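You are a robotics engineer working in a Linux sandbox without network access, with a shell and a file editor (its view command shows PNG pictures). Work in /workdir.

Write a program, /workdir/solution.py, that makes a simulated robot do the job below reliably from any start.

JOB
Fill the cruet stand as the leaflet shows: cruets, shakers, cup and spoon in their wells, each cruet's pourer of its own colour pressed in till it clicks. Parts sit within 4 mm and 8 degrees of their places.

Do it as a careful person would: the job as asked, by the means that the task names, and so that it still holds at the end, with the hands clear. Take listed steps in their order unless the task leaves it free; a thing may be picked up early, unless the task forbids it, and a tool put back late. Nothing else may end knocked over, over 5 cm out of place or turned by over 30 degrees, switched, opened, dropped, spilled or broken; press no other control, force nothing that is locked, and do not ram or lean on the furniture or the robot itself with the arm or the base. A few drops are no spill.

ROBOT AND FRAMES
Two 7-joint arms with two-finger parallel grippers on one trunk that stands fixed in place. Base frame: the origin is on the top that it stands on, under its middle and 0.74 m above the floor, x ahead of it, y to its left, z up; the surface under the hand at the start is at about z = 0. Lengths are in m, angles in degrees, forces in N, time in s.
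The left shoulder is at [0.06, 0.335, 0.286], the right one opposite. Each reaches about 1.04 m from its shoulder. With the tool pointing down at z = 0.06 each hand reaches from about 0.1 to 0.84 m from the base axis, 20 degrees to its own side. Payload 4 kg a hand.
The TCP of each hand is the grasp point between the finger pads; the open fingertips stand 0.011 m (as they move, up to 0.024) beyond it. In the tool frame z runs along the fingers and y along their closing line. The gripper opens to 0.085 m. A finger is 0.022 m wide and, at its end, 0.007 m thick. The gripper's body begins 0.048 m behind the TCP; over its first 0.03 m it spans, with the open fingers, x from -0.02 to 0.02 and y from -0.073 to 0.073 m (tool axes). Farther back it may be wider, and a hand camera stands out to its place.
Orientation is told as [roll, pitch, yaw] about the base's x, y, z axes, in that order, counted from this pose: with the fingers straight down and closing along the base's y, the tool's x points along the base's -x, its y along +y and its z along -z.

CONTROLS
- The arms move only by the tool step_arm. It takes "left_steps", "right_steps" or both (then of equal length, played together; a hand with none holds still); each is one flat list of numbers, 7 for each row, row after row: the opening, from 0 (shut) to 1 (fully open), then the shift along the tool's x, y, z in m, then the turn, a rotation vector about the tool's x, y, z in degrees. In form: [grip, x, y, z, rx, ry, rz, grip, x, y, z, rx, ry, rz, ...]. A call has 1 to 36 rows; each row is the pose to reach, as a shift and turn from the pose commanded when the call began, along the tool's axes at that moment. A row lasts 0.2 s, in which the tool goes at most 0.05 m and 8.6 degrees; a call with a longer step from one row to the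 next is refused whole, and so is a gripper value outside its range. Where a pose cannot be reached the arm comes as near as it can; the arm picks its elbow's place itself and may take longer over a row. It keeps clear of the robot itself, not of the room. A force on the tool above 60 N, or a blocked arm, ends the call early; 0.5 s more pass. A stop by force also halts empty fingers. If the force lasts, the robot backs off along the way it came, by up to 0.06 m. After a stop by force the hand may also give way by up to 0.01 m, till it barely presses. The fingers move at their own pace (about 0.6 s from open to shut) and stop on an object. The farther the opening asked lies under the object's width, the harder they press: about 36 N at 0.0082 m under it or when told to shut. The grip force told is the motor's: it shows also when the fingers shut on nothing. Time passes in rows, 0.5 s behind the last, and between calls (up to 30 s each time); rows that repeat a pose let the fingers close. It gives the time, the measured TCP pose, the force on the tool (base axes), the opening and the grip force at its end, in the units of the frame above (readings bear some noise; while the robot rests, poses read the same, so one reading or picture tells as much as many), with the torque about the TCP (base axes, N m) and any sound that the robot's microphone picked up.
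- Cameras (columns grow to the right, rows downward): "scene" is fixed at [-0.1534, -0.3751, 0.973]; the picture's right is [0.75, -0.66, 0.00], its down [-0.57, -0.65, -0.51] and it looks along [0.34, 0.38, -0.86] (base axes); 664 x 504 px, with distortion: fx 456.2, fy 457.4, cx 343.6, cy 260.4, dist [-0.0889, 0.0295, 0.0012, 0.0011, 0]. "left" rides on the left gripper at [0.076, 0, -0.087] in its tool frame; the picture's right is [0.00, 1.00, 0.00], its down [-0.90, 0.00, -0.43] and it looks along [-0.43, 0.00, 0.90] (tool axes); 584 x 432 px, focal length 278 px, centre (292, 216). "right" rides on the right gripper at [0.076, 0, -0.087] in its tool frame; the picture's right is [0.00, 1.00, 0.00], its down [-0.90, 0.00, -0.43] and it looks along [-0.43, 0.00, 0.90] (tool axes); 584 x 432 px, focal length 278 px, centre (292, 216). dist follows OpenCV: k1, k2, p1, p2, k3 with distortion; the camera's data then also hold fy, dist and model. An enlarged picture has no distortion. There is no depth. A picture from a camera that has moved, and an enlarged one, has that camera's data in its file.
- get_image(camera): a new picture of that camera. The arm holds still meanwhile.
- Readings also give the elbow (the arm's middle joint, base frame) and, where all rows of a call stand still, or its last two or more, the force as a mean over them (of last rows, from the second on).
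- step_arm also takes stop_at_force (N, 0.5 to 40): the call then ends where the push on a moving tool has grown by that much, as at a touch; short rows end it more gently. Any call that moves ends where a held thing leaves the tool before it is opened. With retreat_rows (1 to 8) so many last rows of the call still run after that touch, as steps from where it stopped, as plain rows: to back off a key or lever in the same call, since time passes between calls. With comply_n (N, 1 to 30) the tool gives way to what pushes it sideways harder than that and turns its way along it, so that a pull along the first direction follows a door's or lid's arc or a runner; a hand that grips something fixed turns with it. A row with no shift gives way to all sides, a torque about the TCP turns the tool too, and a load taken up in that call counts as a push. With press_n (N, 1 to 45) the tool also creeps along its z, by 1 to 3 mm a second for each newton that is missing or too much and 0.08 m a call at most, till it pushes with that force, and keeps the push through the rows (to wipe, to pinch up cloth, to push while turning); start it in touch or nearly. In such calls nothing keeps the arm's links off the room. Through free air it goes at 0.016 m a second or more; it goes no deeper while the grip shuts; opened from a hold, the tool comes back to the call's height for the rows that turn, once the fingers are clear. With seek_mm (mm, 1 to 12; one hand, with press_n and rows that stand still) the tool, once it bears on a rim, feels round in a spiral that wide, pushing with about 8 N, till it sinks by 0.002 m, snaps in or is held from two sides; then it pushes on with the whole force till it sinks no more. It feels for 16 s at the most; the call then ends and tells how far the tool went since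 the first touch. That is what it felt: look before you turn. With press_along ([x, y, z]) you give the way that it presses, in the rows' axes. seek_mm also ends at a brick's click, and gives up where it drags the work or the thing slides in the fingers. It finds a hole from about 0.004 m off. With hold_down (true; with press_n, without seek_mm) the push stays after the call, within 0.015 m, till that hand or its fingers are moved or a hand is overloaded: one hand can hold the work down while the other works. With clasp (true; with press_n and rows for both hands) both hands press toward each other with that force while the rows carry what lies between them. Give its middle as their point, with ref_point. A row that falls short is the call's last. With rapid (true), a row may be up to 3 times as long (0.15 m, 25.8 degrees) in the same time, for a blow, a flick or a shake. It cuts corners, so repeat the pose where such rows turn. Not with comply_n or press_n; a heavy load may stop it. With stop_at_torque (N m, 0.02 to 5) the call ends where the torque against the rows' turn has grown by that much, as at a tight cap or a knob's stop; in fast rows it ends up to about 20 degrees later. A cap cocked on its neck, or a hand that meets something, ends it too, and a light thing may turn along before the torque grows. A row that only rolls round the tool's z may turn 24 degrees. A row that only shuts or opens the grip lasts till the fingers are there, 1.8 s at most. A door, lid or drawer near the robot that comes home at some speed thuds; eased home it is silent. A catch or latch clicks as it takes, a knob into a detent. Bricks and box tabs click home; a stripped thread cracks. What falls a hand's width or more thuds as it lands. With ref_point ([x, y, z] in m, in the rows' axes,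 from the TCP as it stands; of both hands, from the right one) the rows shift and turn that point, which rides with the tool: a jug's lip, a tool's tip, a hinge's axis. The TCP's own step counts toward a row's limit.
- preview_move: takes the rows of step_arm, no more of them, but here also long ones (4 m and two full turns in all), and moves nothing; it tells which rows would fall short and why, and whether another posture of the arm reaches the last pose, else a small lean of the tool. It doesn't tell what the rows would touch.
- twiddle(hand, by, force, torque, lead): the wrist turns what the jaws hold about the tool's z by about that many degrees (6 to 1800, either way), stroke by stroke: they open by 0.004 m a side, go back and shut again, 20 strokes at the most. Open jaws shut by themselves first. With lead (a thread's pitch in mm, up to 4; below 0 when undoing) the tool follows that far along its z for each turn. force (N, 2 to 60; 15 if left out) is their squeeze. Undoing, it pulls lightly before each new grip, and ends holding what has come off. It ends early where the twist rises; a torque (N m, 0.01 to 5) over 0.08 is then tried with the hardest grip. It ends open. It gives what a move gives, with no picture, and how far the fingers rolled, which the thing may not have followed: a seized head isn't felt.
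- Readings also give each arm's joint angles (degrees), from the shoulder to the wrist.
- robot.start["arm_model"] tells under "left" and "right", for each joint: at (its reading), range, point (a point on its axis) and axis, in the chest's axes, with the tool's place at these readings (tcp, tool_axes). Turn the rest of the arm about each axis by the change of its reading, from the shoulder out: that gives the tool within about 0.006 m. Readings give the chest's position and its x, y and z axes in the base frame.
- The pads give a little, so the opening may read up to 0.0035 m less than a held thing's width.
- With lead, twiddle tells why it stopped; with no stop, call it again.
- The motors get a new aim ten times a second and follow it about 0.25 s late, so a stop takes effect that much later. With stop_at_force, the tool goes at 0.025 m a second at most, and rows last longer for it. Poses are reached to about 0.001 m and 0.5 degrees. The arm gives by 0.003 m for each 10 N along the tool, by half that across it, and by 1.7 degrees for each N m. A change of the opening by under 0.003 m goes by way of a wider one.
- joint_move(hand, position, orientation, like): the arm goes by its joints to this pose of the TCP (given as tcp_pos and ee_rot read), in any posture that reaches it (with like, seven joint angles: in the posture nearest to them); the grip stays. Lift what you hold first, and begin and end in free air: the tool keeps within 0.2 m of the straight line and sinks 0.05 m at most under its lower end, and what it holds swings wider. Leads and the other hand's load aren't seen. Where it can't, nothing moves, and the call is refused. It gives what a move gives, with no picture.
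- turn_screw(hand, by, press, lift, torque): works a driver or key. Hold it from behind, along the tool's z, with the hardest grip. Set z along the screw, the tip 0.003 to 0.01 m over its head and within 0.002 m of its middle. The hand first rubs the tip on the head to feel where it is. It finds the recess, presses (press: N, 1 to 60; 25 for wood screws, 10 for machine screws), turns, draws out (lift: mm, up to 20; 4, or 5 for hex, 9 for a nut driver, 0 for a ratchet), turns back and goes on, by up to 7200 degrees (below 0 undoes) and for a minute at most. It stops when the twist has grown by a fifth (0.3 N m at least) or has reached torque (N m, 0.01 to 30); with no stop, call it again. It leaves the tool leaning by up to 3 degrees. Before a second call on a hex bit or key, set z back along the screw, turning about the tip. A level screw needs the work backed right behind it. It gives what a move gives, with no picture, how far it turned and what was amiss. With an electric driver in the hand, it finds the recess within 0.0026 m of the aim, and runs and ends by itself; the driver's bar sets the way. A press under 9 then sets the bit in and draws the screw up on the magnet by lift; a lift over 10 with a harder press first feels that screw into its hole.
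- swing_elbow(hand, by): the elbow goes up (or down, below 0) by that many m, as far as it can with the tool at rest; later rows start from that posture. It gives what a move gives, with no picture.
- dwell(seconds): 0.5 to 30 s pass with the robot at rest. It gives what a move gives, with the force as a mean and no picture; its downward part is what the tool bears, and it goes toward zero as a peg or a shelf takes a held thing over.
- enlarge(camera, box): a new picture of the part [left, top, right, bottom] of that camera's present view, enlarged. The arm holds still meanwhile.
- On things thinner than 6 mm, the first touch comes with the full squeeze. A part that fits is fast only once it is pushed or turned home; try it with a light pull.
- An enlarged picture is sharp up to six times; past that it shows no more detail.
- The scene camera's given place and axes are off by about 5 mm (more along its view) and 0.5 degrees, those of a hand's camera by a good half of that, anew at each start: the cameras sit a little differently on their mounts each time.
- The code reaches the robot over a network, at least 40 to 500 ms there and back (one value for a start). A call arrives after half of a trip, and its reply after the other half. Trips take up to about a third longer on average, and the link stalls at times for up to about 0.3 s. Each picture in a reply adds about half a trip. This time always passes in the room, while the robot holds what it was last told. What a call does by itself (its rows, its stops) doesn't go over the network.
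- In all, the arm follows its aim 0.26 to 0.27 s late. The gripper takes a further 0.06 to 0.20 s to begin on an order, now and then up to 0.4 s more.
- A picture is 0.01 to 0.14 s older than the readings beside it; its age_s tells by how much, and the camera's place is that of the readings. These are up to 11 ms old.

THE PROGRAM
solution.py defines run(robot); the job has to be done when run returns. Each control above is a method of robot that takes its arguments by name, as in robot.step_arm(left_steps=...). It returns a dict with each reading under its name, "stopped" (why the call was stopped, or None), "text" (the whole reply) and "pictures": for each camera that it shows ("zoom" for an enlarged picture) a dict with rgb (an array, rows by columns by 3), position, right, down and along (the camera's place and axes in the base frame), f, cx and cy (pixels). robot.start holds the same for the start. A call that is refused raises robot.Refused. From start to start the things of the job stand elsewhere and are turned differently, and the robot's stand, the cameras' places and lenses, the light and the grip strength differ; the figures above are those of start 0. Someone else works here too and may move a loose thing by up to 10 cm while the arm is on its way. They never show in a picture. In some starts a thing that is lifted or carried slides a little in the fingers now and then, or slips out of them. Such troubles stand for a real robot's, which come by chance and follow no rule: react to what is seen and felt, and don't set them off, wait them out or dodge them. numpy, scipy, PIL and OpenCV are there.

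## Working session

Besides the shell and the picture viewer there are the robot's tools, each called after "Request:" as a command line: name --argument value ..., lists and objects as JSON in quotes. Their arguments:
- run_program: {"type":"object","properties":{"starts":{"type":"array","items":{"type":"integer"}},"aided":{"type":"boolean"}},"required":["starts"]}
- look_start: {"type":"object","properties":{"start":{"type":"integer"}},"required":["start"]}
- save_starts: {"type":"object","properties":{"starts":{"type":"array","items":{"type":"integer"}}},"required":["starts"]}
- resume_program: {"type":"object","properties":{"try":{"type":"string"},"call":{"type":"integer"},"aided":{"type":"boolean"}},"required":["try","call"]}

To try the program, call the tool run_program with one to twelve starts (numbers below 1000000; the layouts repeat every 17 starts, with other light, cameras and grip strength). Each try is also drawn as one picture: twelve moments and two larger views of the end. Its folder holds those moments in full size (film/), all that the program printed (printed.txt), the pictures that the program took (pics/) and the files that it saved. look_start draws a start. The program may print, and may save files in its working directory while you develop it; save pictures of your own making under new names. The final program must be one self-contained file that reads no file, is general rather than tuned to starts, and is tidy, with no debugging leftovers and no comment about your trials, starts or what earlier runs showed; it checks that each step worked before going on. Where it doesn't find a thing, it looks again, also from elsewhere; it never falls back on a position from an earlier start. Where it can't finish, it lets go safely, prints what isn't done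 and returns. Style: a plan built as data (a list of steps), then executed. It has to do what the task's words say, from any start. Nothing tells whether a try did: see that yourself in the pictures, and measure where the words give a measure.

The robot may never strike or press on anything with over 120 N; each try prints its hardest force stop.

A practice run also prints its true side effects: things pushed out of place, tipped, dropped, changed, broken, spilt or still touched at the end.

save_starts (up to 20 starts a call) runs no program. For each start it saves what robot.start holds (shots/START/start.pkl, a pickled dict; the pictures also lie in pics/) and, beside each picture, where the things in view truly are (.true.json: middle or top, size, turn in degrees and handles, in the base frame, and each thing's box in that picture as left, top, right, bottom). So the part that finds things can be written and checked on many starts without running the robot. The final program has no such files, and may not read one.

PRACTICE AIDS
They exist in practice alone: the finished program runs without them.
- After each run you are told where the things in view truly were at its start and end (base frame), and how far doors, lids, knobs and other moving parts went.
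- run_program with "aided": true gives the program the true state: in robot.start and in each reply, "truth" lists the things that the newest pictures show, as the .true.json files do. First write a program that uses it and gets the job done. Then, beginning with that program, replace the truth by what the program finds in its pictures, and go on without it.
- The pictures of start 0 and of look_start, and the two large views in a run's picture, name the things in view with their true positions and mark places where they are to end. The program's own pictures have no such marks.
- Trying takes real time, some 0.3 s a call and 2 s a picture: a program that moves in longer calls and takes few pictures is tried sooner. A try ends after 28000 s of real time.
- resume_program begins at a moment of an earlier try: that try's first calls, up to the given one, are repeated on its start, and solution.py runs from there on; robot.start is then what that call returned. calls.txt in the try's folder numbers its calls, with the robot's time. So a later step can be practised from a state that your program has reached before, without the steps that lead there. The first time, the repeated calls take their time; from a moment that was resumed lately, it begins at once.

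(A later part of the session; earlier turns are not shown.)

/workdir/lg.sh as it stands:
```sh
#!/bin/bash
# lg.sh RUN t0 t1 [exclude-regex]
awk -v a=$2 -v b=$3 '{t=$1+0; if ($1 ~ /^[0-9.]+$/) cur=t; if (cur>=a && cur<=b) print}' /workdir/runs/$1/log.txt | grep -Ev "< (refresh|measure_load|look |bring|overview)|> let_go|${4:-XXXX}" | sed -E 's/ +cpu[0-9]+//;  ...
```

Request:
run_program --starts '[63,64,65,66,67,68,69,70,71,72,73,74]'

```text
start 63: the program ran to its end; ended at 1478 s after 942 calls; force stops 0; side effects: none; picture: runs/024_start63/film.png
truly, at the start (base frame, m): cruet stand middle [0.316, -0.042, 0.019], turned -90.0 degrees; oil cruet middle [0.57, 0.293, 0.022], turned 85.0 degrees; balsamic cruet middle [0.183, 0.25, 0.059], turned 123.0 degrees; lemon cruet middle [0.448, 0.228, 0.071], turned 100.0 degrees; syrup cruet middle [0.27, 0.213, 0.071], turned 104.0 degrees; steel mixing cup middle [0.441, -0.344, 0.04], turned 83.0 degrees; steel tablespoon middle [0.4, -0.098, 0.039], turned 61.0 degrees; salt shaker middle [0.238, 0.428, 0.035], turned 45.0 degrees; pepper shaker middle [0.24, 0.326, 0.047], turned -132.0 degrees; green pourer middle [0.324, -0.451, 0.041], turned -155.0 degrees; purple pourer middle [0.467, -0.035, 0.029], turned -131.0 degrees; orange pourer middle [0.445, -0.253, 0.029], turned -97.0 degrees; leaflet middle [0.61, -0.031, 0.133], turned -89.0 degrees; drying board middle [0.348, -0.374, 0.018], turned -100.0 degrees; bamboo board middle [0.361, 0.237, 0.006], turned -90.0 degrees
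truly, at the end (base frame, m): cruet stand middle [0.316, -0.042, 0.019], turned -90.0 degrees; oil cruet middle [0.358, 0.06, 0.073], turned -91.0 degrees; balsamic cruet middle [0.359, -0.008, 0.073], turned -88.0 degrees; lemon cruet middle [0.358, -0.077, 0.073], turned -89.0 degrees; syrup cruet middle [0.358, -0.143, 0.073], turned -89.0 degrees; steel mixing cup middle [0.28, 0.051, 0.042], turned 173.0 degrees; steel tablespoon middle [0.294, -0.016, 0.081], turned -90.0 degrees; salt shaker middle [0.287, -0.077, 0.049], turned -166.0 degrees; pepper shaker middle [0.285, -0.143, 0.049], turned 78.0 degrees; green pourer middle [0.358, 0.06, 0.147], turned -125.0 degrees; purple pourer middle [0.359, -0.008, 0.147], turned -174.0 degrees; yellow pourer middle [0.358, -0.077, 0.147], turned 81.0 degrees; orange pourer middle [0.358, -0.143, 0.147], turned -171.0 degrees
1478s The cruet stand is filled.
seats: sta 316,-42 oil 358,59 bal 358,-8 lem 358,-75 syr 358,-142 sal 286,-78 pep 286,-142 cup 280,52 spo 293,-16 yaw -90 cpu 83

start 64: the program ran to its end; ended at 1507 s after 960 calls; force stops 0; side effects: none; picture: runs/024_start64/film.png
truly, at the start (base frame, m): cruet stand middle [0.287, -0.031, 0.019], turned -94.0 degrees; oil cruet middle [0.194, 0.273, 0.059], turned 86.0 degrees; lemon cruet middle [0.562, 0.264, 0.022], turned -90.0 degrees; syrup cruet middle [0.352, 0.422, 0.059], turned 96.0 degrees; steel mixing cup middle [0.178, -0.228, 0.028], turned -36.0 degrees; steel tablespoon middle [0.228, -0.448, 0.007], turned -144.0 degrees; salt shaker middle [0.434, 0.397, 0.035], turned -171.0 degrees; pepper shaker middle [0.357, 0.156, 0.047], turned 105.0 degrees; green pourer middle [0.306, -0.514, 0.029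], turned 58.0 degrees; purple pourer middle [0.426, -0.044, 0.029], turned -107.0 degrees; yellow pourer middle [0.396, -0.292, 0.041], turned -114.0 degrees; orange pourer middle [0.489, -0.308, 0.029], turned -75.0 degrees; leaflet middle [0.609, -0.028, 0.133], turned -87.0 degrees; drying board middle [0.356, -0.337, 0.018], turned -90.0 degrees
truly, at the end (base frame, m): cruet stand middle [0.287, -0.031, 0.019], turned -94.0 degrees; oil cruet middle [0.337, 0.067, 0.073], turned -95.0 degrees; balsamic cruet middle [0.332, -0.001, 0.073], turned -94.0 degrees; lemon cruet middle [0.327, -0.069, 0.073], turned -91.0 degrees; syrup cruet middle [0.321, -0.135, 0.073], turned -94.0 degrees; steel mixing cup middle [0.259, 0.066, 0.042], turned 64.0 degrees; steel tablespoon middle [0.267, -0.004, 0.081], turned -95.0 degrees; salt shaker middle [0.254, -0.065, 0.049], turned 79.0 degrees; pepper shaker middle [0.249, -0.129, 0.049], turned 117.0 degrees; green pourer middle [0.337, 0.067, 0.147], turned -156.0 degrees; purple pourer middle [0.332, -0.001, 0.147], turned -156.0 degrees; yellow pourer middle [0.327, -0.069, 0.147], turned -160.0 degrees; orange pourer middle [0.321, -0.135, 0.147], turned -49.0 degrees
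1507s The cruet stand is filled.
seats: sta 287,-31 oil 337,66 bal 332,-1 lem 327,-67 syr 321,-134 sal 255,-64 pep 250,-128 cup 258,66 spo 267,-3 yaw -94 cpu 75

start 65: the program ran to its end; ended at 1668 s after 1052 calls; force stops 0; side effects: none; picture: runs/024_start65/film.png
truly, at the start (base frame, m): cruet stand middle [0.235, 0.111, 0.019], turned -87.0 degrees; oil cruet middle [0.351, 0.381, 0.071], turned 152.0 degrees; balsamic cruet middle [0.275, 0.589, 0.059], turned -76.0 degrees; lemon cruet middle [0.52, 0.604, 0.022], turned -2.0 degrees; syrup cruet middle [0.453, 0.248, 0.059], turned 0.0 degrees; steel mixing cup middle [0.199, -0.317, 0.028], turned -129.0 degrees; steel tablespoon middle [0.464, -0.236, 0.008], turned -55.0 degrees; salt shaker middle [0.168, 0.379, 0.017], turned -89.0 degrees; pepper shaker middle [0.344, 0.466, 0.047], turned -45.0 degrees; green pourer middle [0.204, -0.084, 0.029], turned 133.0 degrees; purple pourer middle [0.424, -0.33, 0.029], turned -171.0 degrees; yellow pourer middle [0.398, -0.206, 0.041], turned -141.0 degrees; orange pourer middle [0.466, -0.108, 0.041], turned -124.0 degrees; drying board middle [0.356, -0.187, 0.018], turned -90.0 degrees; leaflet middle [0.626, 0.12, 0.133], turned -89.0 degrees; bamboo board middle [0.356, 0.403, 0.006], turned -90.0 degrees
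truly, at the end (base frame, m): cruet stand middle [0.235, 0.111, 0.019], turned -87.0 degrees; oil cruet middle [0.271, 0.214, 0.073], turned -89.0 degrees; balsamic cruet middle [0.275, 0.148, 0.073], turned -89.0 degrees; lemon cruet middle [0.278, 0.079, 0.073], turned -88.0 degrees; syrup cruet middle [0.281, 0.014, 0.073], turned -84.0 degrees; steel mixing cup middle [0.194, 0.204, 0.042], turned 68.0 degrees; steel tablespoon middle [0.212, 0.137, 0.081], turned -87.0 degrees; salt shaker middle [0.205, 0.074, 0.049], turned -100.0 degrees; pepper shaker middle [0.209, 0.011, 0.049], turned -117.0 degrees; green pourer middle [0.271, 0.214, 0.147], turned -91.0 degrees; purple pourer middle [0.275, 0.148, 0.147], turned 101.0 degrees; yellow pourer middle [0.278, 0.079, 0.147], turned 11.0 degrees; orange pourer middle [0.281, 0.013, 0.147], turned -164.0 degrees
1668s The cruet stand is filled.
seats: sta 235,111 oil 272,214 bal 275,147 lem 278,80 syr 282,13 sal 207,74 pep 210,10 cup 195,204 spo 211,136 yaw -87 cpu 80

start 66: the program ran to its end; ended at 1809 s after 985 calls; force stops 0; side effects: none; picture: runs/024_start66/film.png
truly, at the start (base frame, m): cruet stand middle [0.245, 0.163, 0.019], turned 74.0 degrees; oil cruet middle [0.446, 0.524, 0.071], turned 14.0 degrees; balsamic cruet middle [0.376, 0.557, 0.071], turned 29.0 degrees; lemon cruet middle [0.185, 0.36, 0.059], turned 124.0 degrees; syrup cruet middle [0.47, 0.442, 0.071], turned 51.0 degrees; steel mixing cup middle [0.467, -0.166, 0.04], turned 125.0 degrees; steel tablespoon middle [0.371, -0.095, 0.016], turned 121.0 degrees; salt shaker middle [0.211, 0.513, 0.035], turned -54.0 degrees; pepper shaker middle [0.4, 0.273, 0.035], turned 129.0 degrees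; green pourer middle [0.395, -0.276, 0.041], turned -96.0 degrees; purple pourer middle [0.474, -0.269, 0.041], turned -180.0 degrees; yellow pourer middle [0.451, -0.013, 0.029], turned -51.0 degrees; orange pourer middle [0.214, -0.149, 0.029], turned 45.0 degrees; leaflet middle [0.608, 0.132, 0.133], turned -88.0 degrees; drying board middle [0.35, -0.156, 0.018], turned -86.0 degrees; bamboo board middle [0.356, 0.453, 0.006], turned -90.0 degrees
truly, at the end (base frame, m): cruet stand middle [0.245, 0.163, 0.019], turned 74.0 degrees; oil cruet middle [0.175, 0.079, 0.073], turned 71.0 degrees; balsamic cruet middle [0.195, 0.143, 0.073], turned 72.0 degrees; lemon cruet middle [0.214, 0.207, 0.073], turned 73.0 degrees; syrup cruet middle [0.233, 0.272, 0.073], turned 73.0 degrees; steel mixing cup middle [0.252, 0.062, 0.042], turned -160.0 degrees; steel tablespoon middle [0.258, 0.131, 0.081], turned 74.0 degrees; salt shaker middle [0.283, 0.188, 0.049], turned -100.0 degrees; pepper shaker middle [0.301, 0.25, 0.049], turned 68.0 degrees; green pourer middle [0.175, 0.079, 0.147], turned -8.0 degrees; purple pourer middle [0.195, 0.143, 0.147], turned -109.0 degrees; yellow pourer middle [0.214, 0.207, 0.147], turned -53.0 degrees; orange pourer middle [0.233, 0.272, 0.147], turned -169.0 degrees
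1809s The cruet stand is filled.
seats: sta 245,163 oil 176,79 bal 195,143 lem 214,207 syr 233,271 sal 284,189 pep 302,250 cup 252,63 spo 259,132 yaw 73 cpu 112

start 67: the program ran to its end; ended at 1824 s after 1082 calls; force stops 0; side effects: none; picture: runs/024_start67/film.png
truly, at the start (base frame, m): cruet stand middle [0.31, -0.008, 0.019], turned -20.0 degrees; oil cruet middle [0.329, 0.3, 0.071], turned 72.0 degrees; balsamic cruet middle [0.198, 0.312, 0.059], turned -15.0 degrees; lemon cruet middle [0.465, 0.455, 0.022], turned 1.0 degrees; syrup cruet middle [0.267, 0.201, 0.071], turned 91.0 degrees; steel tablespoon middle [0.407, -0.492, 0.004], turned -112.0 degrees; salt shaker middle [0.248, 0.431, 0.035], turned 107.0 degrees; pepper shaker middle [0.32, 0.431, 0.017], turned -1.0 degrees; green pourer middle [0.158, -0.342, 0.013], turned -128.0 degrees; purple pourer middle [0.169, -0.253, 0.013], turned -99.0 degrees; yellow pourer middle [0.323, -0.251, 0.041], turned 78.0 degrees; orange pourer middle [0.338, -0.169, 0.029], turned 73.0 degrees; drying board middle [0.347, -0.335, 0.018], turned -95.0 degrees; leaflet middle [0.615, -0.07, 0.133], turned -92.0 degrees; bamboo board middle [0.367, 0.254, 0.006], turned -89.0 degrees
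truly, at the end (base frame, m): cruet stand middle [0.31, -0.008, 0.019], turned -20.0 degrees; oil cruet middle [0.229, 0.066, 0.073], turned -17.0 degrees; balsamic cruet middle [0.292, 0.043, 0.073], turned -21.0 degrees; lemon cruet middle [0.355, 0.021, 0.073], turned -20.0 degrees; syrup cruet middle [0.418, -0.004, 0.073], turned -20.0 degrees; steel mixing cup middle [0.21, -0.009, 0.042], turned -161.0 degrees; steel tablespoon middle [0.279, -0.02, 0.081], turned -20.0 degrees; salt shaker middle [0.334, -0.05, 0.049], turned -93.0 degrees; pepper shaker middle [0.393, -0.071, 0.049], turned -25.0 degrees; green pourer middle [0.229, 0.066, 0.147], turned -53.0 degrees; purple pourer middle [0.292, 0.043, 0.147], turned 11.0 degrees; yellow pourer middle [0.355, 0.021, 0.147], turned 14.0 degrees; orange pourer middle [0.418, -0.004, 0.147], turned 81.0 degrees
1824s The cruet stand is filled.
seats: sta 310,-8 oil 229,66 bal 292,43 lem 355,20 syr 418,-2 sal 333,-48 pep 394,-70 cup 209,-10 spo 278,-20 yaw -20 cpu 77

start 68: the program ran to its end; ended at 1825 s after 943 calls; force stops 0; side effects: none; picture: runs/024_start68/film.png
truly, at the start (base frame, m): cruet stand middle [0.322, 0.069, 0.019], turned -93.0 degrees; oil cruet middle [0.457, 0.24, 0.071], turned 36.0 degrees; balsamic cruet middle [0.39, 0.538, 0.059], turned 90.0 degrees; lemon cruet middle [0.2, 0.432, 0.059], turned 11.0 degrees; syrup cruet middle [0.262, 0.269, 0.071], turned -105.0 degrees; steel mixing cup middle [0.193, -0.181, 0.028], turned -32.0 degrees; steel tablespoon middle [0.288, -0.117, 0.024], turned 104.0 degrees; salt shaker middle [0.306, 0.335, 0.047], turned 127.0 degrees; pepper shaker middle [0.181, 0.206, 0.035], turned -59.0 degrees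; green pourer middle [0.205, -0.346, 0.029], turned 59.0 degrees; purple pourer middle [0.488, -0.341, 0.041], turned -26.0 degrees; yellow pourer middle [0.2, -0.262, 0.029], turned 152.0 degrees; orange pourer middle [0.442, -0.252, 0.041], turned 15.0 degrees; leaflet middle [0.62, 0.042, 0.133], turned -92.0 degrees; drying board middle [0.372, -0.238, 0.018], turned -90.0 degrees; bamboo board middle [0.359, 0.361, 0.006], turned -90.0 degrees
truly, at the end (base frame, m): cruet stand middle [0.322, 0.069, 0.019], turned -93.0 degrees; oil cruet middle [0.369, 0.167, 0.073], turned -93.0 degrees; balsamic cruet middle [0.365, 0.101, 0.073], turned -93.0 degrees; lemon cruet middle [0.362, 0.034, 0.073], turned -94.0 degrees; syrup cruet middle [0.358, -0.033, 0.073], turned -93.0 degrees; steel mixing cup middle [0.291, 0.163, 0.042], turned 40.0 degrees; steel tablespoon middle [0.301, 0.094, 0.081], turned -93.0 degrees; salt shaker middle [0.29, 0.034, 0.049], turned -116.0 degrees; pepper shaker middle [0.286, -0.029, 0.049], turned -92.0 degrees; green pourer middle [0.369, 0.167, 0.147], turned 149.0 degrees; purple pourer middle [0.365, 0.101, 0.147], turned 91.0 degrees; yellow pourer middle [0.362, 0.034, 0.147], turned 103.0 degrees; orange pourer middle [0.358, -0.033, 0.147], turned -78.0 degrees
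1825s The cruet stand is filled.
seats: sta 322,69 oil 369,167 bal 366,100 lem 362,33 syr 359,-33 sal 290,35 pep 287,-29 cup 291,165 spo 301,96 yaw -93 cpu 89

start 69: the program ran to its end; ended at 1776 s after 1116 calls; force stops 0; side effects: none; picture: runs/024_start69/film.png
truly, at the start (base frame, m): cruet stand middle [0.277, -0.098, 0.019], turned 2.0 degrees; oil cruet middle [0.289, 0.386, 0.059], turned -101.0 degrees; balsamic cruet middle [0.247, 0.464, 0.022], turned -134.0 degrees; lemon cruet middle [0.14, 0.165, 0.022], turned 92.0 degrees; syrup cruet middle [0.416, 0.348, 0.059], turned 166.0 degrees; steel mixing cup middle [0.459, -0.266, 0.04], turned -154.0 degrees; steel tablespoon middle [0.32, -0.506, 0.012], turned 3.0 degrees; salt shaker middle [0.28, 0.12, 0.047], turned -151.0 degrees; pepper shaker middle [0.436, 0.175, 0.047], turned -93.0 degrees; green pourer middle [0.42, -0.552, 0.029], turned -10.0 degrees; yellow pourer middle [0.349, -0.272, 0.025], turned -92.0 degrees; orange pourer middle [0.368, -0.295, 0.041], turned -51.0 degrees; leaflet middle [0.63, -0.084, 0.133], turned -89.0 degrees; drying board middle [0.354, -0.375, 0.018], turned -89.0 degrees
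truly, at the end (base frame, m): cruet stand middle [0.277, -0.098, 0.019], turned 2.0 degrees; oil cruet middle [0.175, -0.059, 0.073], turned 2.0 degrees; balsamic cruet middle [0.242, -0.057, 0.073], turned 3.0 degrees; lemon cruet middle [0.31, -0.054, 0.073], turned 4.0 degrees; syrup cruet middle [0.376, -0.054, 0.073], turned 2.0 degrees; steel mixing cup middle [0.186, -0.136, 0.042], turned 88.0 degrees; steel tablespoon middle [0.252, -0.12, 0.081], turned 2.0 degrees; salt shaker middle [0.315, -0.127, 0.049], turned -158.0 degrees; pepper shaker middle [0.378, -0.126, 0.049], turned -62.0 degrees; green pourer middle [0.175, -0.059, 0.147], turned -128.0 degrees; purple pourer middle [0.242, -0.057, 0.147], turned 66.0 degrees; yellow pourer middle [0.31, -0.054, 0.147], turned 61.0 degrees; orange pourer middle [0.376, -0.054, 0.147], turned -125.0 degrees
279s the lemon cruet may have been moved
1195s the salt shaker may have been moved
1776s The cruet stand is filled.
seats: sta 277,-98 oil 176,-59 bal 243,-57 lem 310,-55 syr 377,-53 sal 314,-127 pep 378,-125 cup 184,-137 spo 252,-121 yaw 2 cpu 119

start 70: the program ran to its end; ended at 1855 s after 1030 calls; force stops 0; side effects: none; picture: runs/024_start70/film.png
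truly, at the start (base frame, m): cruet stand middle [0.34, 0.125, 0.019], turned -179.0 degrees; oil cruet middle [0.348, 0.358, 0.071], turned -35.0 degrees; balsamic cruet middle [0.26, 0.287, 0.059], turned -123.0 degrees; lemon cruet middle [0.472, 0.262, 0.059], turned 93.0 degrees; syrup cruet middle [0.256, 0.628, 0.059], turned 91.0 degrees; steel mixing cup middle [0.326, -0.134, 0.04], turned -32.0 degrees; steel tablespoon middle [0.242, -0.253, 0.008], turned 53.0 degrees; salt shaker middle [0.392, 0.435, 0.047], turned -142.0 degrees; pepper shaker middle [0.174, 0.441, 0.018], turned 89.0 degrees; green pourer middle [0.405, 0.019, 0.013], turned 29.0 degrees; purple pourer middle [0.408, -0.063, 0.041], turned 114.0 degrees; yellow pourer middle [0.35, -0.276, 0.029], turned 102.0 degrees; orange pourer middle [0.337, 0.007, 0.029], turned 157.0 degrees; leaflet middle [0.623, 0.101, 0.133], turned -92.0 degrees; drying board middle [0.356, -0.137, 0.018], turned -90.0 degrees; bamboo board middle [0.356, 0.453, 0.006], turned -90.0 degrees
truly, at the end (base frame, m): cruet stand middle [0.34, 0.125, 0.019], turned -179.0 degrees; oil cruet middle [0.442, 0.085, 0.073], turned -178.0 degrees; balsamic cruet middle [0.374, 0.083, 0.073], turned 179.0 degrees; lemon cruet middle [0.308, 0.082, 0.073], turned -179.0 degrees; syrup cruet middle [0.239, 0.082, 0.073], turned -179.0 degrees; steel mixing cup middle [0.434, 0.163, 0.042], turned 58.0 degrees; steel tablespoon middle [0.366, 0.148, 0.081], turned -179.0 degrees; salt shaker middle [0.303, 0.154, 0.049], turned 144.0 degrees; pepper shaker middle [0.239, 0.153, 0.049], turned -79.0 degrees; green pourer middle [0.442, 0.085, 0.148], turned 64.0 degrees; purple pourer middle [0.374, 0.083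, 0.147], turned 144.0 degrees; yellow pourer middle [0.308, 0.082, 0.147], turned -78.0 degrees; orange pourer middle [0.239, 0.082, 0.147], turned -128.0 degrees
1855s The cruet stand is filled.
seats: sta 340,125 oil 441,85 bal 374,84 lem 307,83 syr 240,82 sal 303,155 pep 239,154 cup 433,163 spo 365,148 yaw -179 cpu 83

start 71: the program ran to its end; ended at 1481 s after 953 calls; force stops 0; side effects: none; picture: runs/024_start71/film.png
truly, at the start (base frame, m): cruet stand middle [0.23, 0.01, 0.019], turned -86.0 degrees; oil cruet middle [0.193, 0.358, 0.059], turned 63.0 degrees; balsamic cruet middle [0.44, 0.121, 0.059], turned 148.0 degrees; lemon cruet middle [0.439, 0.312, 0.071], turned 39.0 degrees; syrup cruet middle [0.225, 0.233, 0.071], turned 13.0 degrees; steel mixing cup middle [0.549, -0.325, 0.026], turned -68.0 degrees; steel tablespoon middle [0.41, -0.168, 0.008], turned 56.0 degrees; salt shaker middle [0.461, 0.396, 0.047], turned 137.0 degrees; pepper shaker middle [0.455, 0.236, 0.047], turned -91.0 degrees; green pourer middle [0.183, -0.402, 0.029], turned -174.0 degrees; purple pourer middle [0.341, -0.39, 0.041], turned -53.0 degrees; yellow pourer middle [0.27, -0.482, 0.013], turned 1.0 degrees; orange pourer middle [0.473, -0.146, 0.029], turned 105.0 degrees; leaflet middle [0.628, 0.0, 0.133], turned -90.0 degrees; drying board middle [0.357, -0.292, 0.018], turned -88.0 degrees; bamboo board middle [0.342, 0.315, 0.006], turned -88.0 degrees
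truly, at the end (base frame, m): cruet stand middle [0.23, 0.01, 0.019], turned -86.0 degrees; oil cruet middle [0.265, 0.113, 0.073], turned -85.0 degrees; balsamic cruet middle [0.27, 0.046, 0.073], turned -85.0 degrees; lemon cruet middle [0.275, -0.021, 0.073], turned -85.0 degrees; syrup cruet middle [0.279, -0.087, 0.073], turned -86.0 degrees; steel mixing cup middle [0.188, 0.101, 0.042], turned -23.0 degrees; steel tablespoon middle [0.206, 0.035, 0.081], turned -86.0 degrees; salt shaker middle [0.203, -0.029, 0.049], turned 52.0 degrees; pepper shaker middle [0.208, -0.093, 0.049], turned -167.0 degrees; green pourer middle [0.265, 0.113, 0.147], turned -17.0 degrees; purple pourer middle [0.27, 0.046, 0.147], turned 101.0 degrees; yellow pourer middle [0.275, -0.021, 0.147], turned -73.0 degrees; orange pourer middle [0.279, -0.087, 0.147], turned 63.0 degrees
1061s the pepper shaker may have been moved
1266s the spoon may have been moved
1481s The cruet stand is filled.
seats: sta 230,10 oil 265,113 bal 270,46 lem 275,-21 syr 279,-88 sal 203,-28 pep 207,-92 cup 188,101 spo 206,34 yaw -86 cpu 104

start 72: the program ran to its end; ended at 1889 s after 1149 calls; force stops 0; side effects: none; picture: runs/024_start72/film.png
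truly, at the start (base frame, m): cruet stand middle [0.316, 0.058, 0.019], turned -90.0 degrees; oil cruet middle [0.208, 0.358, 0.059], turned 100.0 degrees; balsamic cruet middle [0.163, 0.403, 0.022], turned -84.0 degrees; lemon cruet middle [0.377, 0.336, 0.071], turned -17.0 degrees; syrup cruet middle [0.277, 0.26, 0.071], turned -115.0 degrees; steel mixing cup middle [0.345, -0.169, 0.04], turned 111.0 degrees; steel tablespoon middle [0.162, -0.132, 0.004], turned 129.0 degrees; salt shaker middle [0.546, 0.363, 0.017], turned -89.0 degrees; pepper shaker middle [0.356, 0.516, 0.035], turned 158.0 degrees; green pourer middle [0.332, -0.501, 0.013], turned -91.0 degrees; purple pourer middle [0.421, 0.143, 0.029], turned -76.0 degrees; yellow pourer middle [0.215, -0.331, 0.029], turned 5.0 degrees; orange pourer middle [0.45, -0.21, 0.041], turned -105.0 degrees; leaflet middle [0.615, 0.054, 0.133], turned -91.0 degrees; drying board middle [0.356, -0.237, 0.018], turned -90.0 degrees; bamboo board middle [0.362, 0.347, 0.006], turned -88.0 degrees
truly, at the end (base frame, m): cruet stand middle [0.316, 0.058, 0.019], turned -90.0 degrees; oil cruet middle [0.358, 0.158, 0.073], turned -90.0 degrees; balsamic cruet middle [0.358, 0.091, 0.073], turned -90.0 degrees; lemon cruet middle [0.358, 0.025, 0.073], turned -89.0 degrees; syrup cruet middle [0.357, -0.042, 0.073], turned -91.0 degrees; steel mixing cup middle [0.28, 0.153, 0.042], turned -159.0 degrees; steel tablespoon middle [0.294, 0.083, 0.081], turned -90.0 degrees; salt shaker middle [0.285, 0.022, 0.049], turned 21.0 degrees; pepper shaker middle [0.286, -0.041, 0.049], turned -97.0 degrees; green pourer middle [0.358, 0.158, 0.147], turned -101.0 degrees; purple pourer middle [0.358, 0.091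, 0.147], turned -121.0 degrees; yellow pourer middle [0.358, 0.025, 0.147], turned -39.0 degrees; orange pourer middle [0.357, -0.042, 0.147], turned -151.0 degrees
1039s the fingers missed the green pourer
1889s The cruet stand is filled.
seats: sta 316,58 oil 358,159 bal 358,92 lem 358,25 syr 358,-42 sal 286,22 pep 286,-42 cup 280,152 spo 293,84 yaw -90 cpu 91

start 73: the program ran to its end; ended at 1539 s after 951 calls; force stops 0; side effects: none; picture: runs/024_start73/film.png
truly, at the start (base frame, m): cruet stand middle [0.259, 0.023, 0.019], turned -180.0 degrees; oil cruet middle [0.195, 0.394, 0.059], turned -83.0 degrees; balsamic cruet middle [0.352, 0.318, 0.071], turned 159.0 degrees; lemon cruet middle [0.462, 0.39, 0.071], turned -171.0 degrees; syrup cruet middle [0.324, 0.533, 0.059], turned -133.0 degrees; steel mixing cup middle [0.368, -0.133, 0.04], turned 174.0 degrees; steel tablespoon middle [0.462, -0.283, 0.016], turned -6.0 degrees; salt shaker middle [0.467, 0.184, 0.035], turned 45.0 degrees; pepper shaker middle [0.453, 0.532, 0.017], turned 2.0 degrees; green pourer middle [0.467, -0.099, 0.041], turned 100.0 degrees; purple pourer middle [0.332, -0.313, 0.041], turned -160.0 degrees; yellow pourer middle [0.48, -0.156, 0.041], turned -123.0 degrees; orange pourer middle [0.452, -0.027, 0.029], turned 24.0 degrees; leaflet middle [0.628, 0.064, 0.133], turned -89.0 degrees; drying board middle [0.358, -0.209, 0.018], turned -97.0 degrees; bamboo board middle [0.348, 0.358, 0.006], turned -89.0 degrees
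truly, at the end (base frame, m): cruet stand middle [0.259, 0.023, 0.019], turned -180.0 degrees; oil cruet middle [0.36, -0.019, 0.073], turned 179.0 degrees; balsamic cruet middle [0.293, -0.019, 0.073], turned 180.0 degrees; lemon cruet middle [0.227, -0.02, 0.073], turned 179.0 degrees; syrup cruet middle [0.158, -0.02, 0.073], turned -179.0 degrees; steel mixing cup middle [0.353, 0.059, 0.042], turned -126.0 degrees; steel tablespoon middle [0.286, 0.043, 0.08], turned -180.0 degrees; salt shaker middle [0.223, 0.053, 0.049], turned 30.0 degrees; pepper shaker middle [0.159, 0.052, 0.049], turned 150.0 degrees; green pourer middle [0.36, -0.019, 0.147], turned -35.0 degrees; purple pourer middle [0.293, -0.019, 0.147], turned 156.0 degrees; yellow pourer middle [0.227, -0.02, 0.147], turned -49.0 degrees; orange pourer middle [0.158, -0.02, 0.147], turned 10.0 degrees
1192s the spoon may have been moved
1539s The cruet stand is filled.
seats: sta 259,22 oil 359,-19 bal 292,-19 lem 225,-20 syr 158,-20 sal 223,52 pep 159,52 cup 353,59 spo 285,45 yaw -180 cpu 81

start 74: the program ran to its end; ended at 1841 s after 1088 calls; force stops 0; side effects: none; picture: runs/024_start74/film.png
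truly, at the start (base frame, m): cruet stand middle [0.35, 0.039, 0.019], turned -16.0 degrees; balsamic cruet middle [0.554, 0.353, 0.022], turned 90.0 degrees; lemon cruet middle [0.206, 0.364, 0.059], turned 126.0 degrees; syrup cruet middle [0.322, 0.413, 0.071], turned 23.0 degrees; steel mixing cup middle [0.438, -0.236, 0.04], turned 23.0 degrees; steel tablespoon middle [0.345, -0.36, 0.014], turned -9.0 degrees; pepper shaker middle [0.187, 0.236, 0.035], turned 128.0 degrees; green pourer middle [0.438, -0.134, 0.041], turned 120.0 degrees; purple pourer middle [0.297, -0.386, 0.013], turned -43.0 degrees; yellow pourer middle [0.201, -0.372, 0.029], turned -170.0 degrees; orange pourer middle [0.18, -0.257, 0.029], turned 92.0 degrees; leaflet middle [0.619, 0.03, 0.133], turned -90.0 degrees; drying board middle [0.356, -0.237, 0.018], turned -90.0 degrees; bamboo board middle [0.356, 0.353, 0.006], turned -90.0 degrees
truly, at the end (base frame, m): cruet stand middle [0.35, 0.039, 0.019], turned -16.0 degrees; oil cruet middle [0.265, 0.108, 0.073], turned -14.0 degrees; balsamic cruet middle [0.33, 0.09, 0.073], turned -16.0 degrees; lemon cruet middle [0.394, 0.07, 0.073], turned -16.0 degrees; syrup cruet middle [0.459, 0.051, 0.073], turned -16.0 degrees; steel mixing cup middle [0.251, 0.031, 0.042], turned 25.0 degrees; steel tablespoon middle [0.318, 0.025, 0.081], turned -16.0 degrees; salt shaker middle [0.376, 0.0, 0.049], turned 14.0 degrees; pepper shaker middle [0.436, -0.017, 0.049], turned 126.0 degrees; green pourer middle [0.265, 0.108, 0.147], turned 106.0 degrees; purple pourer middle [0.33, 0.09, 0.147], turned -132.0 degrees; yellow pourer middle [0.394, 0.07, 0.147], turned -141.0 degrees; orange pourer middle [0.459, 0.051, 0.147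], turned 105.0 degrees
1342s the salt shaker slipped out of the fingers
1841s The cruet stand is filled.
seats: sta 350,39 oil 265,108 bal 330,89 lem 394,70 syr 458,51 sal 376,-0 pep 437,-18 cup 250,31 spo 319,25 yaw -16 cpu 89
```

```bash
cd /workdir; cp -r dev dev_024; ls runs/024_start70 | head -20; ls runs/024_start70/film; cat runs/024_start70/printed.txt | tail -5; grep -n "snap" runs/024_start70/log.txt; echo; grep -n -A14 "> lower.*" runs/024_start70/log.txt | grep -B8 -A6 snap | head -60
```

```text
calls.txt
film
film.png
log.txt
pics
printed.txt
solution.py
views.pkl
00_0s.png
01_51s.png
02_101s.png
03_145s.png
04_275s.png
05_428s.png
06_661s.png
07_859s.png
08_1057s.png
09_1238s.png
10_1525s.png
11_1855s.png
1855s The cruet stand is filled.
seats: sta 340,125 oil 441,85 bal 374,84 lem 307,83 syr 240,82 sal 303,155 pep 239,154 cup 433,163 spo 365,148 yaw -179 cpu 83
232: 710.8     call 390 step_arm {'stop_at_force': 12} [375.9  85.8 157.3] F [-0.8, 0.0, 0.7] w26.2 heard:snap STOP touch
258: 798.2     call 439 step_arm {'stop_at_force': 12} [308.9  83.2 157.2] F [0.3, 0.1, 0.4] w26.2 heard:snap STOP touch
287: 879.2     call 487 step_arm {'stop_at_force': 12} [240.   83.7 158.1] F [0.1, 0.3, 1.1] w26.3 heard:snap STOP touch
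341:1050.2     call 587 step_arm {'press_n': 22} [443.   69.7 142.3] F [-1.7, -4.8, 22.4] w26.5 heard:snap 

179- 569.3  > read_labels [oil cruet,balsamic cruet,lemon cruet,syrup cruet]
180- 569.3   < search  = [.,.,.,.,.,.,.]  cpu0
181- 603.1    support stand@[340. 125.  19.] [v60,v61,v62,v63] 0.47
182- 603.1   < check_stand [v60,v61,v62,v63] = None  cpu0
183- 603.1    support oil cruet@[442.  85.  73.] [v60,v61,v62,v63] 0.48
184- 603.1   < sitting oil cruet = oil cruet@[442.  85.  73.]  cpu0
--
231: 701.3    > lower left P[374.  83. 118.] 0.01
232- 710.8     call 390 step_arm {'stop_at_force': 12} [375.9  85.8 157.3] F [-0.8, 0.0, 0.7] w26.2 heard:snap STOP touch
233- 710.8    < lower  = True  cpu0
234- 710.8    > let_go left
235- 715.9   < put  = True  cpu1
236- 715.9    support purple pourer@[374.  82. 147.] [v80,v81] 0.51
237- 715.9   < sitting purple pourer = purple pourer@[374.  82. 147.]  cpu0
238- 715.9  < bring  = True  cpu3
--
240- 715.9   > look yellow pourer
241- 744.8    polish [v82,v83,v84,v85] [0.58,yellow pourer@[ 350. -276.   29.]]
242- 744.8    < refresh [v82,v84] = None  cpu0
243- 744.8   < look  = [v82,v83,v84,v85]  cpu1
244- 744.8   < way yellow pourer@[ 350. -276.   29.] = Pick(right c3.7 slant0 w27 z39 restNone)  cpu1
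245- 744.8   > grip yellow pourer@[ 350. -276.   29.] Pick(right c3.7 slant0 w27 z39 restNone) [v82,v83,v84,v85]
--
257: 788.3    > lower right P[309.  83. 118.] 0.01
258- 798.2     call 439 step_arm {'stop_at_force': 12} [308.9  83.2 157.2] F [0.3, 0.1, 0.4] w26.2 heard:snap STOP touch
259- 798.2    < lower  = True  cpu0
260- 798.2    > let_go right
261- 803.3   < put  = True  cpu1
262- 803.3    support yellow pourer@[308.  83. 148.] [v90,v91] 0.53
263- 803.3   < sitting yellow pourer = yellow pourer@[308.  83. 148.]  cpu0
264- 803.3  < bring  = True  cpu3
--
266- 803.3   > look orange pourer
267- 825.7     support stand@[340. 126.  19.] [v94] 0.35
268- 825.7    < check_stand [v94] = None  cpu0
269- 825.7    polish [v92,v93,v94,v95] [0.55,orange pourer@[337.   7.  29.]]
270- 825.7    < refresh [v92,v94] = None  cpu0
271- 825.7   < look  = [v92,v93,v94,v95]  cpu1
--
286: 869.4    > lower left P[239.  83. 118.] 0.01
287- 879.2     call 487 step_arm {'stop_at_force': 12} [240.   83.7 158.1] F [0.1, 0.3, 1.1] w26.3 heard:snap STOP touch
288- 879.2    < lower  = True  cpu0
289- 879.2    > let_go left
290- 884.3   < put  = True  cpu1
291- 884.3    support orange pourer@[240.  81. 148.] [v100,v101] 0.52
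292- 884.3   < sitting orange pourer = orange pourer@[240.  81. 148.]  cpu0
293- 884.3  < bring  = True  cpu3
--
323- 995.8    polish [v110,v111,v112,v113] [0.49,green pourer@[422. -58.  25.]]
324- 995.8    < refresh [v110,v112] = None  cpu0
325- 995.8   < look  = [v110,v111,v112,v113]  cpu1
326- 995.8   < way green pourer@[422. -58.  25.] = Pick(right c7.3 slant90 w27 z26 restNone)  cpu0
327- 995.8   > grip green pourer@[422. -58.  25.] Pick(right c7.3 slant90 w27 z26 restNone) [v110,v111,v112,v113]
--
339:1037.9    > lower right P[442.  85. 118.] 0.01
340-1047.8     call 586 step_arm {'stop_at_force': 12} [443.1  68.6 143.2] F [-0.6, -0.3, 1.3] w26.5  STOP touch
341-1050.2     call 587 step_arm {'press_n': 22} [443.   69.7 142.3] F [-1.7, -4.8, 22.4] w26.5 heard:snap 
342-1050.2    < lower  = True  cpu0
343-1050.2    > let_go right
344-1052.4     call 588 step_arm {} [443.   69.3 142.8] F [-0.2, 0.0, -0.5] w36.0 heard:pop 
```

```bash
cd /workdir && bash lg.sh 024_start73 1290 1540 2>&1 | cut -c1-190 | head -120
```

```text
1290.8 call 795 {f2.5} [285.3 65. 111.7] F [0.5, -0.1, -1.0] w14.2 
1294.7 call 796 {f3} [285.1 65.1 95.2] F [0.5, 1.0, 0.1] w14.2 STOP touch
1296.0 call 797 {f15} [285.2 64.9 96.4] F [-0.2, -0.3, -0.3] w14.2 
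1298.3 call 798 {f1.5} [285. 64. 96.9] F [-0.5, -0.2, 0.2] w14.2 STOP touch
1300.0 call 799 {f2.5} [285.1 64.1 95.2] F [-0.6, 0.1, 1.2] w14.2 STOP touch
1301.3 call 800 {f15} [285.1 64.2 95.2] F [-1.0, -0.1, 2.8] w14.2 
1301.3 < lower = True
1306.5 < put = True
1306.5 > bring spoon False
1306.5 > look spoon
1330.6 support stand@[259. 23. 19.] [v159,v161] 0.33
1330.6 < check_stand [v159,v161] = None
1330.6 support spoon@[286. 41. 78.] [v159,v160,v161,v162] 0.21
1330.6 support spoon@[286. 41. 79.] [v159,v160,v161,v162] 0.21
1330.6 support spoon@[285. 44. 79.] [v159,v160,v161,v162] 0.07
1330.6 < sitting spoon = spoon@[286. 41. 78.]
1330.6 support spoon@[286. 41. 78.] [v159,v160,v161,v162] 0.21
1330.6 support spoon@[286. 41. 79.] [v159,v160,v161,v162] 0.21
1330.6 support spoon@[285. 44. 79.] [v159,v160,v161,v162] 0.07
1330.6 < sitting spoon = spoon@[286. 41. 78.]
1330.6 > adjust spoon@[286. 41. 78.] . . [v159,v160,v161,v162]
1330.6 > grip spoon@[286. 41. 78.] Pick(right c2.9 slant37 w14 z83 restNone) [v159,v160,v161,v162]
1354.1 support spoon@[286. 41. 80.] [v163] 0.28
1354.1 support spoon@[286. 41. 80.] [v159,v160,v161,v162] 0.22
1361.3 call 834 {f5} [285.8 62.4 101. ] F [-0.1, 0.1, -0.2] w26.0 
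1364.7 call 835 {f2.5} [286.1 57.7 96.5] F [0.6, 0.9, -0.2] w26.0 
1367.1 < close_on right = None
1372.8 call 838 {f12} [285.6 62.5 96.6] F [-0.7, 1.2, 0.3] w13.9 
1377.9 call 842 {f1.5} [285.7 62. 97.4] F [-0.7, 1.2, -0.7] w13.9 STOP touch
1379.8 call 843 {f2.5} [286.1 62.6 95.6] F [-0.2, -0.5, 0.2] w13.9 STOP touch
1381.1 call 844 {f15} [286. 62.6 95.6] F [-0.2, 0.7, 0.1] w13.9 
1385.8 < straighten spoon@[286. 41. 78.] = None
1385.8 > bring spoon False
1385.8 > look spoon
1403.7 support stand@[259. 22. 19.] [v164,v166] 0.37
1403.7 < check_stand [v164,v166] = None
1403.7 support spoon@[286. 40. 78.] [v164,v165,v166,v167] 0.22
1403.7 support spoon@[286. 40. 79.] [v164,v165,v166,v167] 0.26
1403.7 support spoon@[285. 42. 79.] [v164,v165,v166,v167] 0.16
1403.7 < sitting spoon = spoon@[286. 40. 79.]
1403.7 support spoon@[286. 40. 78.] [v164,v165,v166,v167] 0.22
1403.7 support spoon@[286. 40. 79.] [v164,v165,v166,v167] 0.26
1403.7 support spoon@[285. 42. 79.] [v164,v165,v166,v167] 0.16
1403.7 < sitting spoon = spoon@[286. 40. 79.]
1403.7 > adjust spoon@[286. 40. 79.] . . [v164,v165,v166,v167]
1403.7 > grip spoon@[286. 40. 79.] Pick(right c2.1 slant37 w14 z83 restNone) [v164,v165,v166,v167]
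1415.5 support spoon@[286. 40. 80.] [v168] 0.25
1415.5 support spoon@[286. 40. 80.] [v164,v165,v166,v167] 0.26
1422.7 call 871 {f5} [285.3 61.3 101.1] F [0.1, 0.2, -0.2] w26.0 
1425.9 call 872 {f2.5} [286.4 58.4 96.2] F [0.6, 0.3, 0.4] w26.0 
1428.2 < close_on right = None
1433.8 call 875 {f12} [286.8 62.4 96.6] F [-2.7, -0.4, -0.2] w14.1 
1439.6 call 879 {f1.5} [286.9 62.8 96. ] F [-0.8, 1.1, 0.4] w14.1 STOP touch
1441.5 call 880 {f2.5} [287.1 62.9 95.4] F [-0.8, 0.1, 0.6] w14.1 STOP touch
1442.8 call 881 {f15} [287.1 63. 95.4] F [0.4, 0.3, 3.3] w14.1 
1447.5 < straighten spoon@[286. 40. 79.] = None
1447.5 > bring spoon False
1447.5 > look spoon
1463.4 support stand@[259. 23. 19.] [v169,v171] 0.38
1463.4 < check_stand [v169,v171] = None
1463.4 support spoon@[285. 42. 78.] [v169,v170,v171,v172] 0.12
1463.4 support spoon@[286. 43. 79.] [v169,v170,v171,v172] 0.19
1463.4 support spoon@[286. 43. 79.] [v169,v170,v171,v172] 0.19
1463.4 < sitting spoon = spoon@[286. 43. 79.]
1463.4 support spoon@[285. 42. 78.] [v169,v170,v171,v172] 0.12
1463.4 support spoon@[286. 43. 79.] [v169,v170,v171,v172] 0.19
1463.4 support spoon@[286. 43. 79.] [v169,v170,v171,v172] 0.19
1463.4 < sitting spoon = spoon@[286. 43. 79.]
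1463.4 > inspect [oil cruet..spoon]
1463.4 > face_labels .
1463.4 > read_labels [oil cruet,balsamic cruet,lemon cruet,syrup cruet]
1470.5 < search = [.,.,.,.,.,.,.,.]
1481.8 support stand@[259. 23. 19.] [v173,v174,v175,v176] 0.37
1481.8 < check_stand [v173,v174,v175,v176] = None
1481.8 support oil cruet@[360. -19. 72.] [v173,v174,v175,v176] 0.41
1481.8 < sitting oil cruet = oil cruet@[360. -19. 72.]
1481.8 labelled [v173,v174,v175,v176] [oil cruet@[360. -19. 72.],-0.00]
1481.8 < search = [.,.,.,.,.,.,.,.]
1492.0 labelled [v173..v177] [oil cruet@[360. -19. 72.],0.04]
1495.7 labelled [v173..v178] [oil cruet@[360. -19. 72.],0.04]
1495.7 < find_label oil cruet@[360. -19. 72.] = oil cruet@[360. -19. 72.]
1495.7 support balsamic cruet@[293. -19. 72.] [v173,v174,v175,v176] 0.37
1495.7 < sitting balsamic cruet = balsamic cruet@[293. -19. 72.]
1495.7 labelled [v173,v174,v175,v176] [balsamic cruet@[293. -19. 72.],0.75]
1495.7 < find_label balsamic cruet@[293. -19. 72.] = balsamic cruet@[293. -19. 72.]
1495.7 support lemon cruet@[227. -20. 73.] [v173,v174,v175,v176] 0.41
1495.7 < sitting lemon cruet = lemon cruet@[227. -20. 73.]
1495.7 labelled [v173,v174,v175,v176] [lemon cruet@[227. -20. 73.],0.35]
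1499.8 labelled [v173..v179] [lemon cruet@[227. -20. 73.],0.35]
1504.0 labelled [v173..v180] [lemon cruet@[227. -20. 73.],1.00]
1504.0 < find_label lemon cruet@[227. -20. 73.] = lemon cruet@[227. -20. 73.]
1504.0 support syrup cruet@[157. -21. 71.] [v173,v174,v175,v176] 0.41
1504.0 < sitting syrup cruet = syrup cruet@[157. -21. 71.]
1504.0 labelled [v173,v174,v175,v176] [syrup cruet@[157. -21. 71.],0.01]
1509.5 labelled [v173..v181] [syrup cruet@[157. -21. 71.],0.32]
1513.3 labelled [v173..v182] [syrup cruet@[157. -21. 71.],0.32]
1513.3 < find_label syrup cruet@[157. -21. 71.] = syrup cruet@[157. -21. 71.]
1513.3 < read_labels = None oil -0.0/0 bal 0.2/0 lem 0.8/0 syr -1.0/0
1528.5 support stand@[259. 22. 19.] [v183..v188] 0.36
1528.5 < check_stand [v183..v188] = None
1528.5 support pepper shaker@[159. 52. 49.] [v183..v188] 0.38
1528.5 < sitting pepper shaker = pepper shaker@[159. 52. 49.]
1528.5 support oil cruet@[360. -19. 72.] [v183..v188] 0.42
1528.5 < sitting oil cruet = oil cruet@[360. -19. 72.]
1528.5 support green pourer@[359. -19. 148.] [v183..v188] 0.56
1528.5 < sitting green pourer = green pourer@[359. -19. 148.]
1528.5 support yellow pourer@[226. -20. 148.] [v183..v188] 0.56
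1528.5 < sitting yellow pourer = yellow pourer@[226. -20. 148.]
1528.5 support cup@[352. 59. 43.] [v183..v188] 0.41
1528.5 < sitting cup = cup@[352. 59. 43.]
1528.5 support lemon cruet@[226. -20. 74.] [v183..v188] 0.48
1528.5 < sitting lemon cruet = lemon cruet@[226. -20. 74.]
1528.5 support spoon@[285. 42. 78.] [v183..v188] 0.19
1528.5 support spoon@[286. 43. 79.] [v183..v188] 0.21
1528.5 support spoon@[286. 43. 79.] [v183..v188] 0.21
1528.5 < sitting spoon = spoon@[286. 43. 79.]
1528.5 support syrup cruet@[157. -20. 72.] [v183..v188] 0.43
1528.5 < sitting syrup cruet = syrup cruet@[157. -20. 72.]
1528.5 support salt shaker@[223. 53. 50.] [v183..v188] 0.48
1528.5 < sitting salt shaker = salt shaker@[223. 53. 50.]
```

```bash
cd /workdir && sed -n 294,375p runs/024_start70/log.txt | cut -c1-200; grep -c "heard:pop" runs/0*/log.txt | grep -v ":0"; grep -oh "heard:[a-z]*" runs/0*/log.txt | sort | uniq -c
```

```text
 884.3  > bring green pourer False
 884.3   > look green pourer
 884.3    < search  = [.,.,.,.,.,.,.,.,.]  cpu0
 904.8     support stand@[340. 125.  19.] [v102,v104] 0.48
 904.8    < check_stand [v102,v104] = None  cpu0
 904.8    polish [v102,v103,v104,v105] [0.47,green pourer@[405.  18.  13.]]
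 904.8    < refresh [v102,v104] = None  cpu0
 904.8   < look  = [v102,v103,v104,v105]  cpu1
 904.8   < way green pourer@[405.  18.  13.] = Pick(left c10.2 slant90 w27 z26 rest[420. -89.  25.])  cpu1
 904.8   > grip green pourer@[405.  18.  13.] Pick(left c10.2 slant90 w27 z26 rest[420. -89.  25.]) [v102,v103,v104,v105]
 914.4    support green pourer@[405.  18.  12.] [v106] 0.48
 914.4    support green pourer@[405.  18.  12.] [v102,v103,v104,v105] 0.47
 922.5     call 516 step_arm {'stop_at_force': 5} [400.4  13.4  31.7] F [0.0, 0.1, 0.9] w39.1  
 925.1    < close_on left = None  cpu0
 928.6   call 519 step_arm {'stop_at_force': 15} [400.5  13.9  82.9] F [0.2, -0.8, 0.0] w26.8  
 928.6   > put left P[420. -89.  25.]
 928.6    < choose_place left = [Place(c1.2 [420. -89.  25.] yaw0),[]]  cpu0
 947.7     load v109 best 0.00 moved [-0.3  0.8  0.7] 0.7deg w26.8 green pourer@[419. -59.  76.] 
 947.7    < measure_load left = [v109]  cpu1
 947.7    > lower left P[420. -89.  25.] 0
 956.3     call 535 step_arm {'stop_at_force': 4} [420.4 -62.8  44.9] F [0.9, 0.5, 0.7] w26.8  STOP touch
 956.3    < lower  = True  cpu0
 956.3    > let_go left
 961.6   < put  = False  cpu1
 961.6  < bring  = True  cpu3
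 961.6  > bring green pourer False
 961.6   > look green pourer
 995.8     support stand@[340. 125.  19.] [v112] 0.40
 995.8    < check_stand [v112] = None  cpu0
 995.8    polish [v110,v111,v112,v113] [0.49,green pourer@[422. -58.  25.]]
 995.8    < refresh [v110,v112] = None  cpu0
 995.8   < look  = [v110,v111,v112,v113]  cpu1
 995.8   < way green pourer@[422. -58.  25.] = Pick(right c7.3 slant90 w27 z26 restNone)  cpu0
 995.8   > grip green pourer@[422. -58.  25.] Pick(right c7.3 slant90 w27 z26 restNone) [v110,v111,v112,v113]
1005.4    support green pourer@[422. -59.  25.] [v114] 0.49
1005.4    support green pourer@[422. -59.  25.] [v110,v111,v112,v113] 0.49
1013.3     call 566 step_arm {'stop_at_force': 5} [422.8 -62.5  42.1] F [0.3, 0.3, 0.4] w39.1  
1016.0    < close_on right = None  cpu0
1019.4   call 569 step_arm {'stop_at_force': 15} [422.9 -61.2  91.6] F [0.2, 0.3, -0.3] w26.8  
1019.4   > put right None
1019.4    < choose_place right = [Place(c5.3 [442.  85. 118.] yaw19),[oil cruet]]  cpu0
1037.9     load v117 best 0.00 moved [ 0.  -0.6  0.3] 0.1deg w26.5 green pourer@[442.  84. 197.] 
1037.9    < measure_load right = [v117]  cpu1
1037.9     support stand@[340. 125.  19.] [v117] 0.45
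1037.9    < check_stand [v117] = None  cpu0
1037.9    > lower right P[442.  85. 118.] 0.01
1047.8     call 586 step_arm {'stop_at_force': 12} [443.1  68.6 143.2] F [-0.6, -0.3, 1.3] w26.5  STOP touch
1050.2     call 587 step_arm {'press_n': 22} [443.   69.7 142.3] F [-1.7, -4.8, 22.4] w26.5 heard:snap 
1050.2    < lower  = True  cpu0
1050.2    > let_go right
1052.4     call 588 step_arm {} [443.   69.3 142.8] F [-0.2, 0.0, -0.5] w36.0 heard:pop 
1056.3   < put  = True  cpu1
1056.3    support green pourer@[443.  85. 149.] [v118,v119] 0.58
1056.3   < sitting green pourer = green pourer@[443.  85. 149.]  cpu0
1056.3  < bring  = True  cpu2
1056.3 > seat [salt shaker,pepper shaker]
1056.3  > bring salt shaker True
1056.3   > look salt shaker
1056.3    < search  = [.,.,.,.,.,.,.,.,.,.,.]  cpu0
1078.0    polish [v120,v121,v122,v123] [0.47,salt shaker@[392. 435.  46.]]
1078.0    < refresh [v120,v122] = None  cpu0
1078.0   < look  = [v120,v121,v122,v123]  cpu1
1078.0   < way salt shaker@[392. 435.  46.] = Pick(left c2.2 slant15 w35 z64 restNone)  cpu0
1078.0   > grip salt shaker@[392. 435.  46.] Pick(left c2.2 slant15 w35 z64 restNone) [v120,v121,v122,v123]
1089.9    support salt shaker@[392. 435.  47.] [v124] 0.50
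1089.9    support salt shaker@[392. 435.  47.] [v120,v121,v122,v123] 0.47
1095.0     call 614 step_arm {'stop_at_force': 5} [391.5 436.9  76.4] F [0.1, 0.6, -1.5] w47.3  
1098.2    < close_on left = None  cpu0
1101.3   call 617 step_arm {'stop_at_force': 15} [391.  437.6 126.6] F [-0.1, 0.4, -0.3] w34.6  
1101.3   > put left None
1101.3    < choose_place left = [Place(c1.0 [303. 155.  14.] yaw-74),[stand]]  cpu0
1123.3     load v127 best 0.00 moved [ 0.   0.8 -1.1] 0.8deg w34.6 salt shaker@[304. 155.  97.] 
1123.3    < measure_load left = [v127]  cpu1
1123.3     support stand@[340. 125.  19.] [v127] 0.44
1123.3    < check_stand [v127] = None  cpu0
1123.3    > lower left P[303. 155.  14.] 0.02
1133.2     call 634 step_arm {'stop_at_force': 5} [304.9 155.1  78.9] F [-0.4, 0.7, 1.0] w34.6  STOP touch
1133.2    < lower  = True  cpu0
1133.2    > let_go left
1138.4   < put  = True  cpu1
1138.4    support salt shaker@[303. 154.  49.] [v128,v129] 0.41
1138.4   < sitting salt shaker = salt shaker@[303. 154.  49.]  cpu0
runs/019_start36/log.txt:1
runs/024_start70/log.txt:1
      2 heard:pop
    214 heard:snap
     12 heard:thud
```

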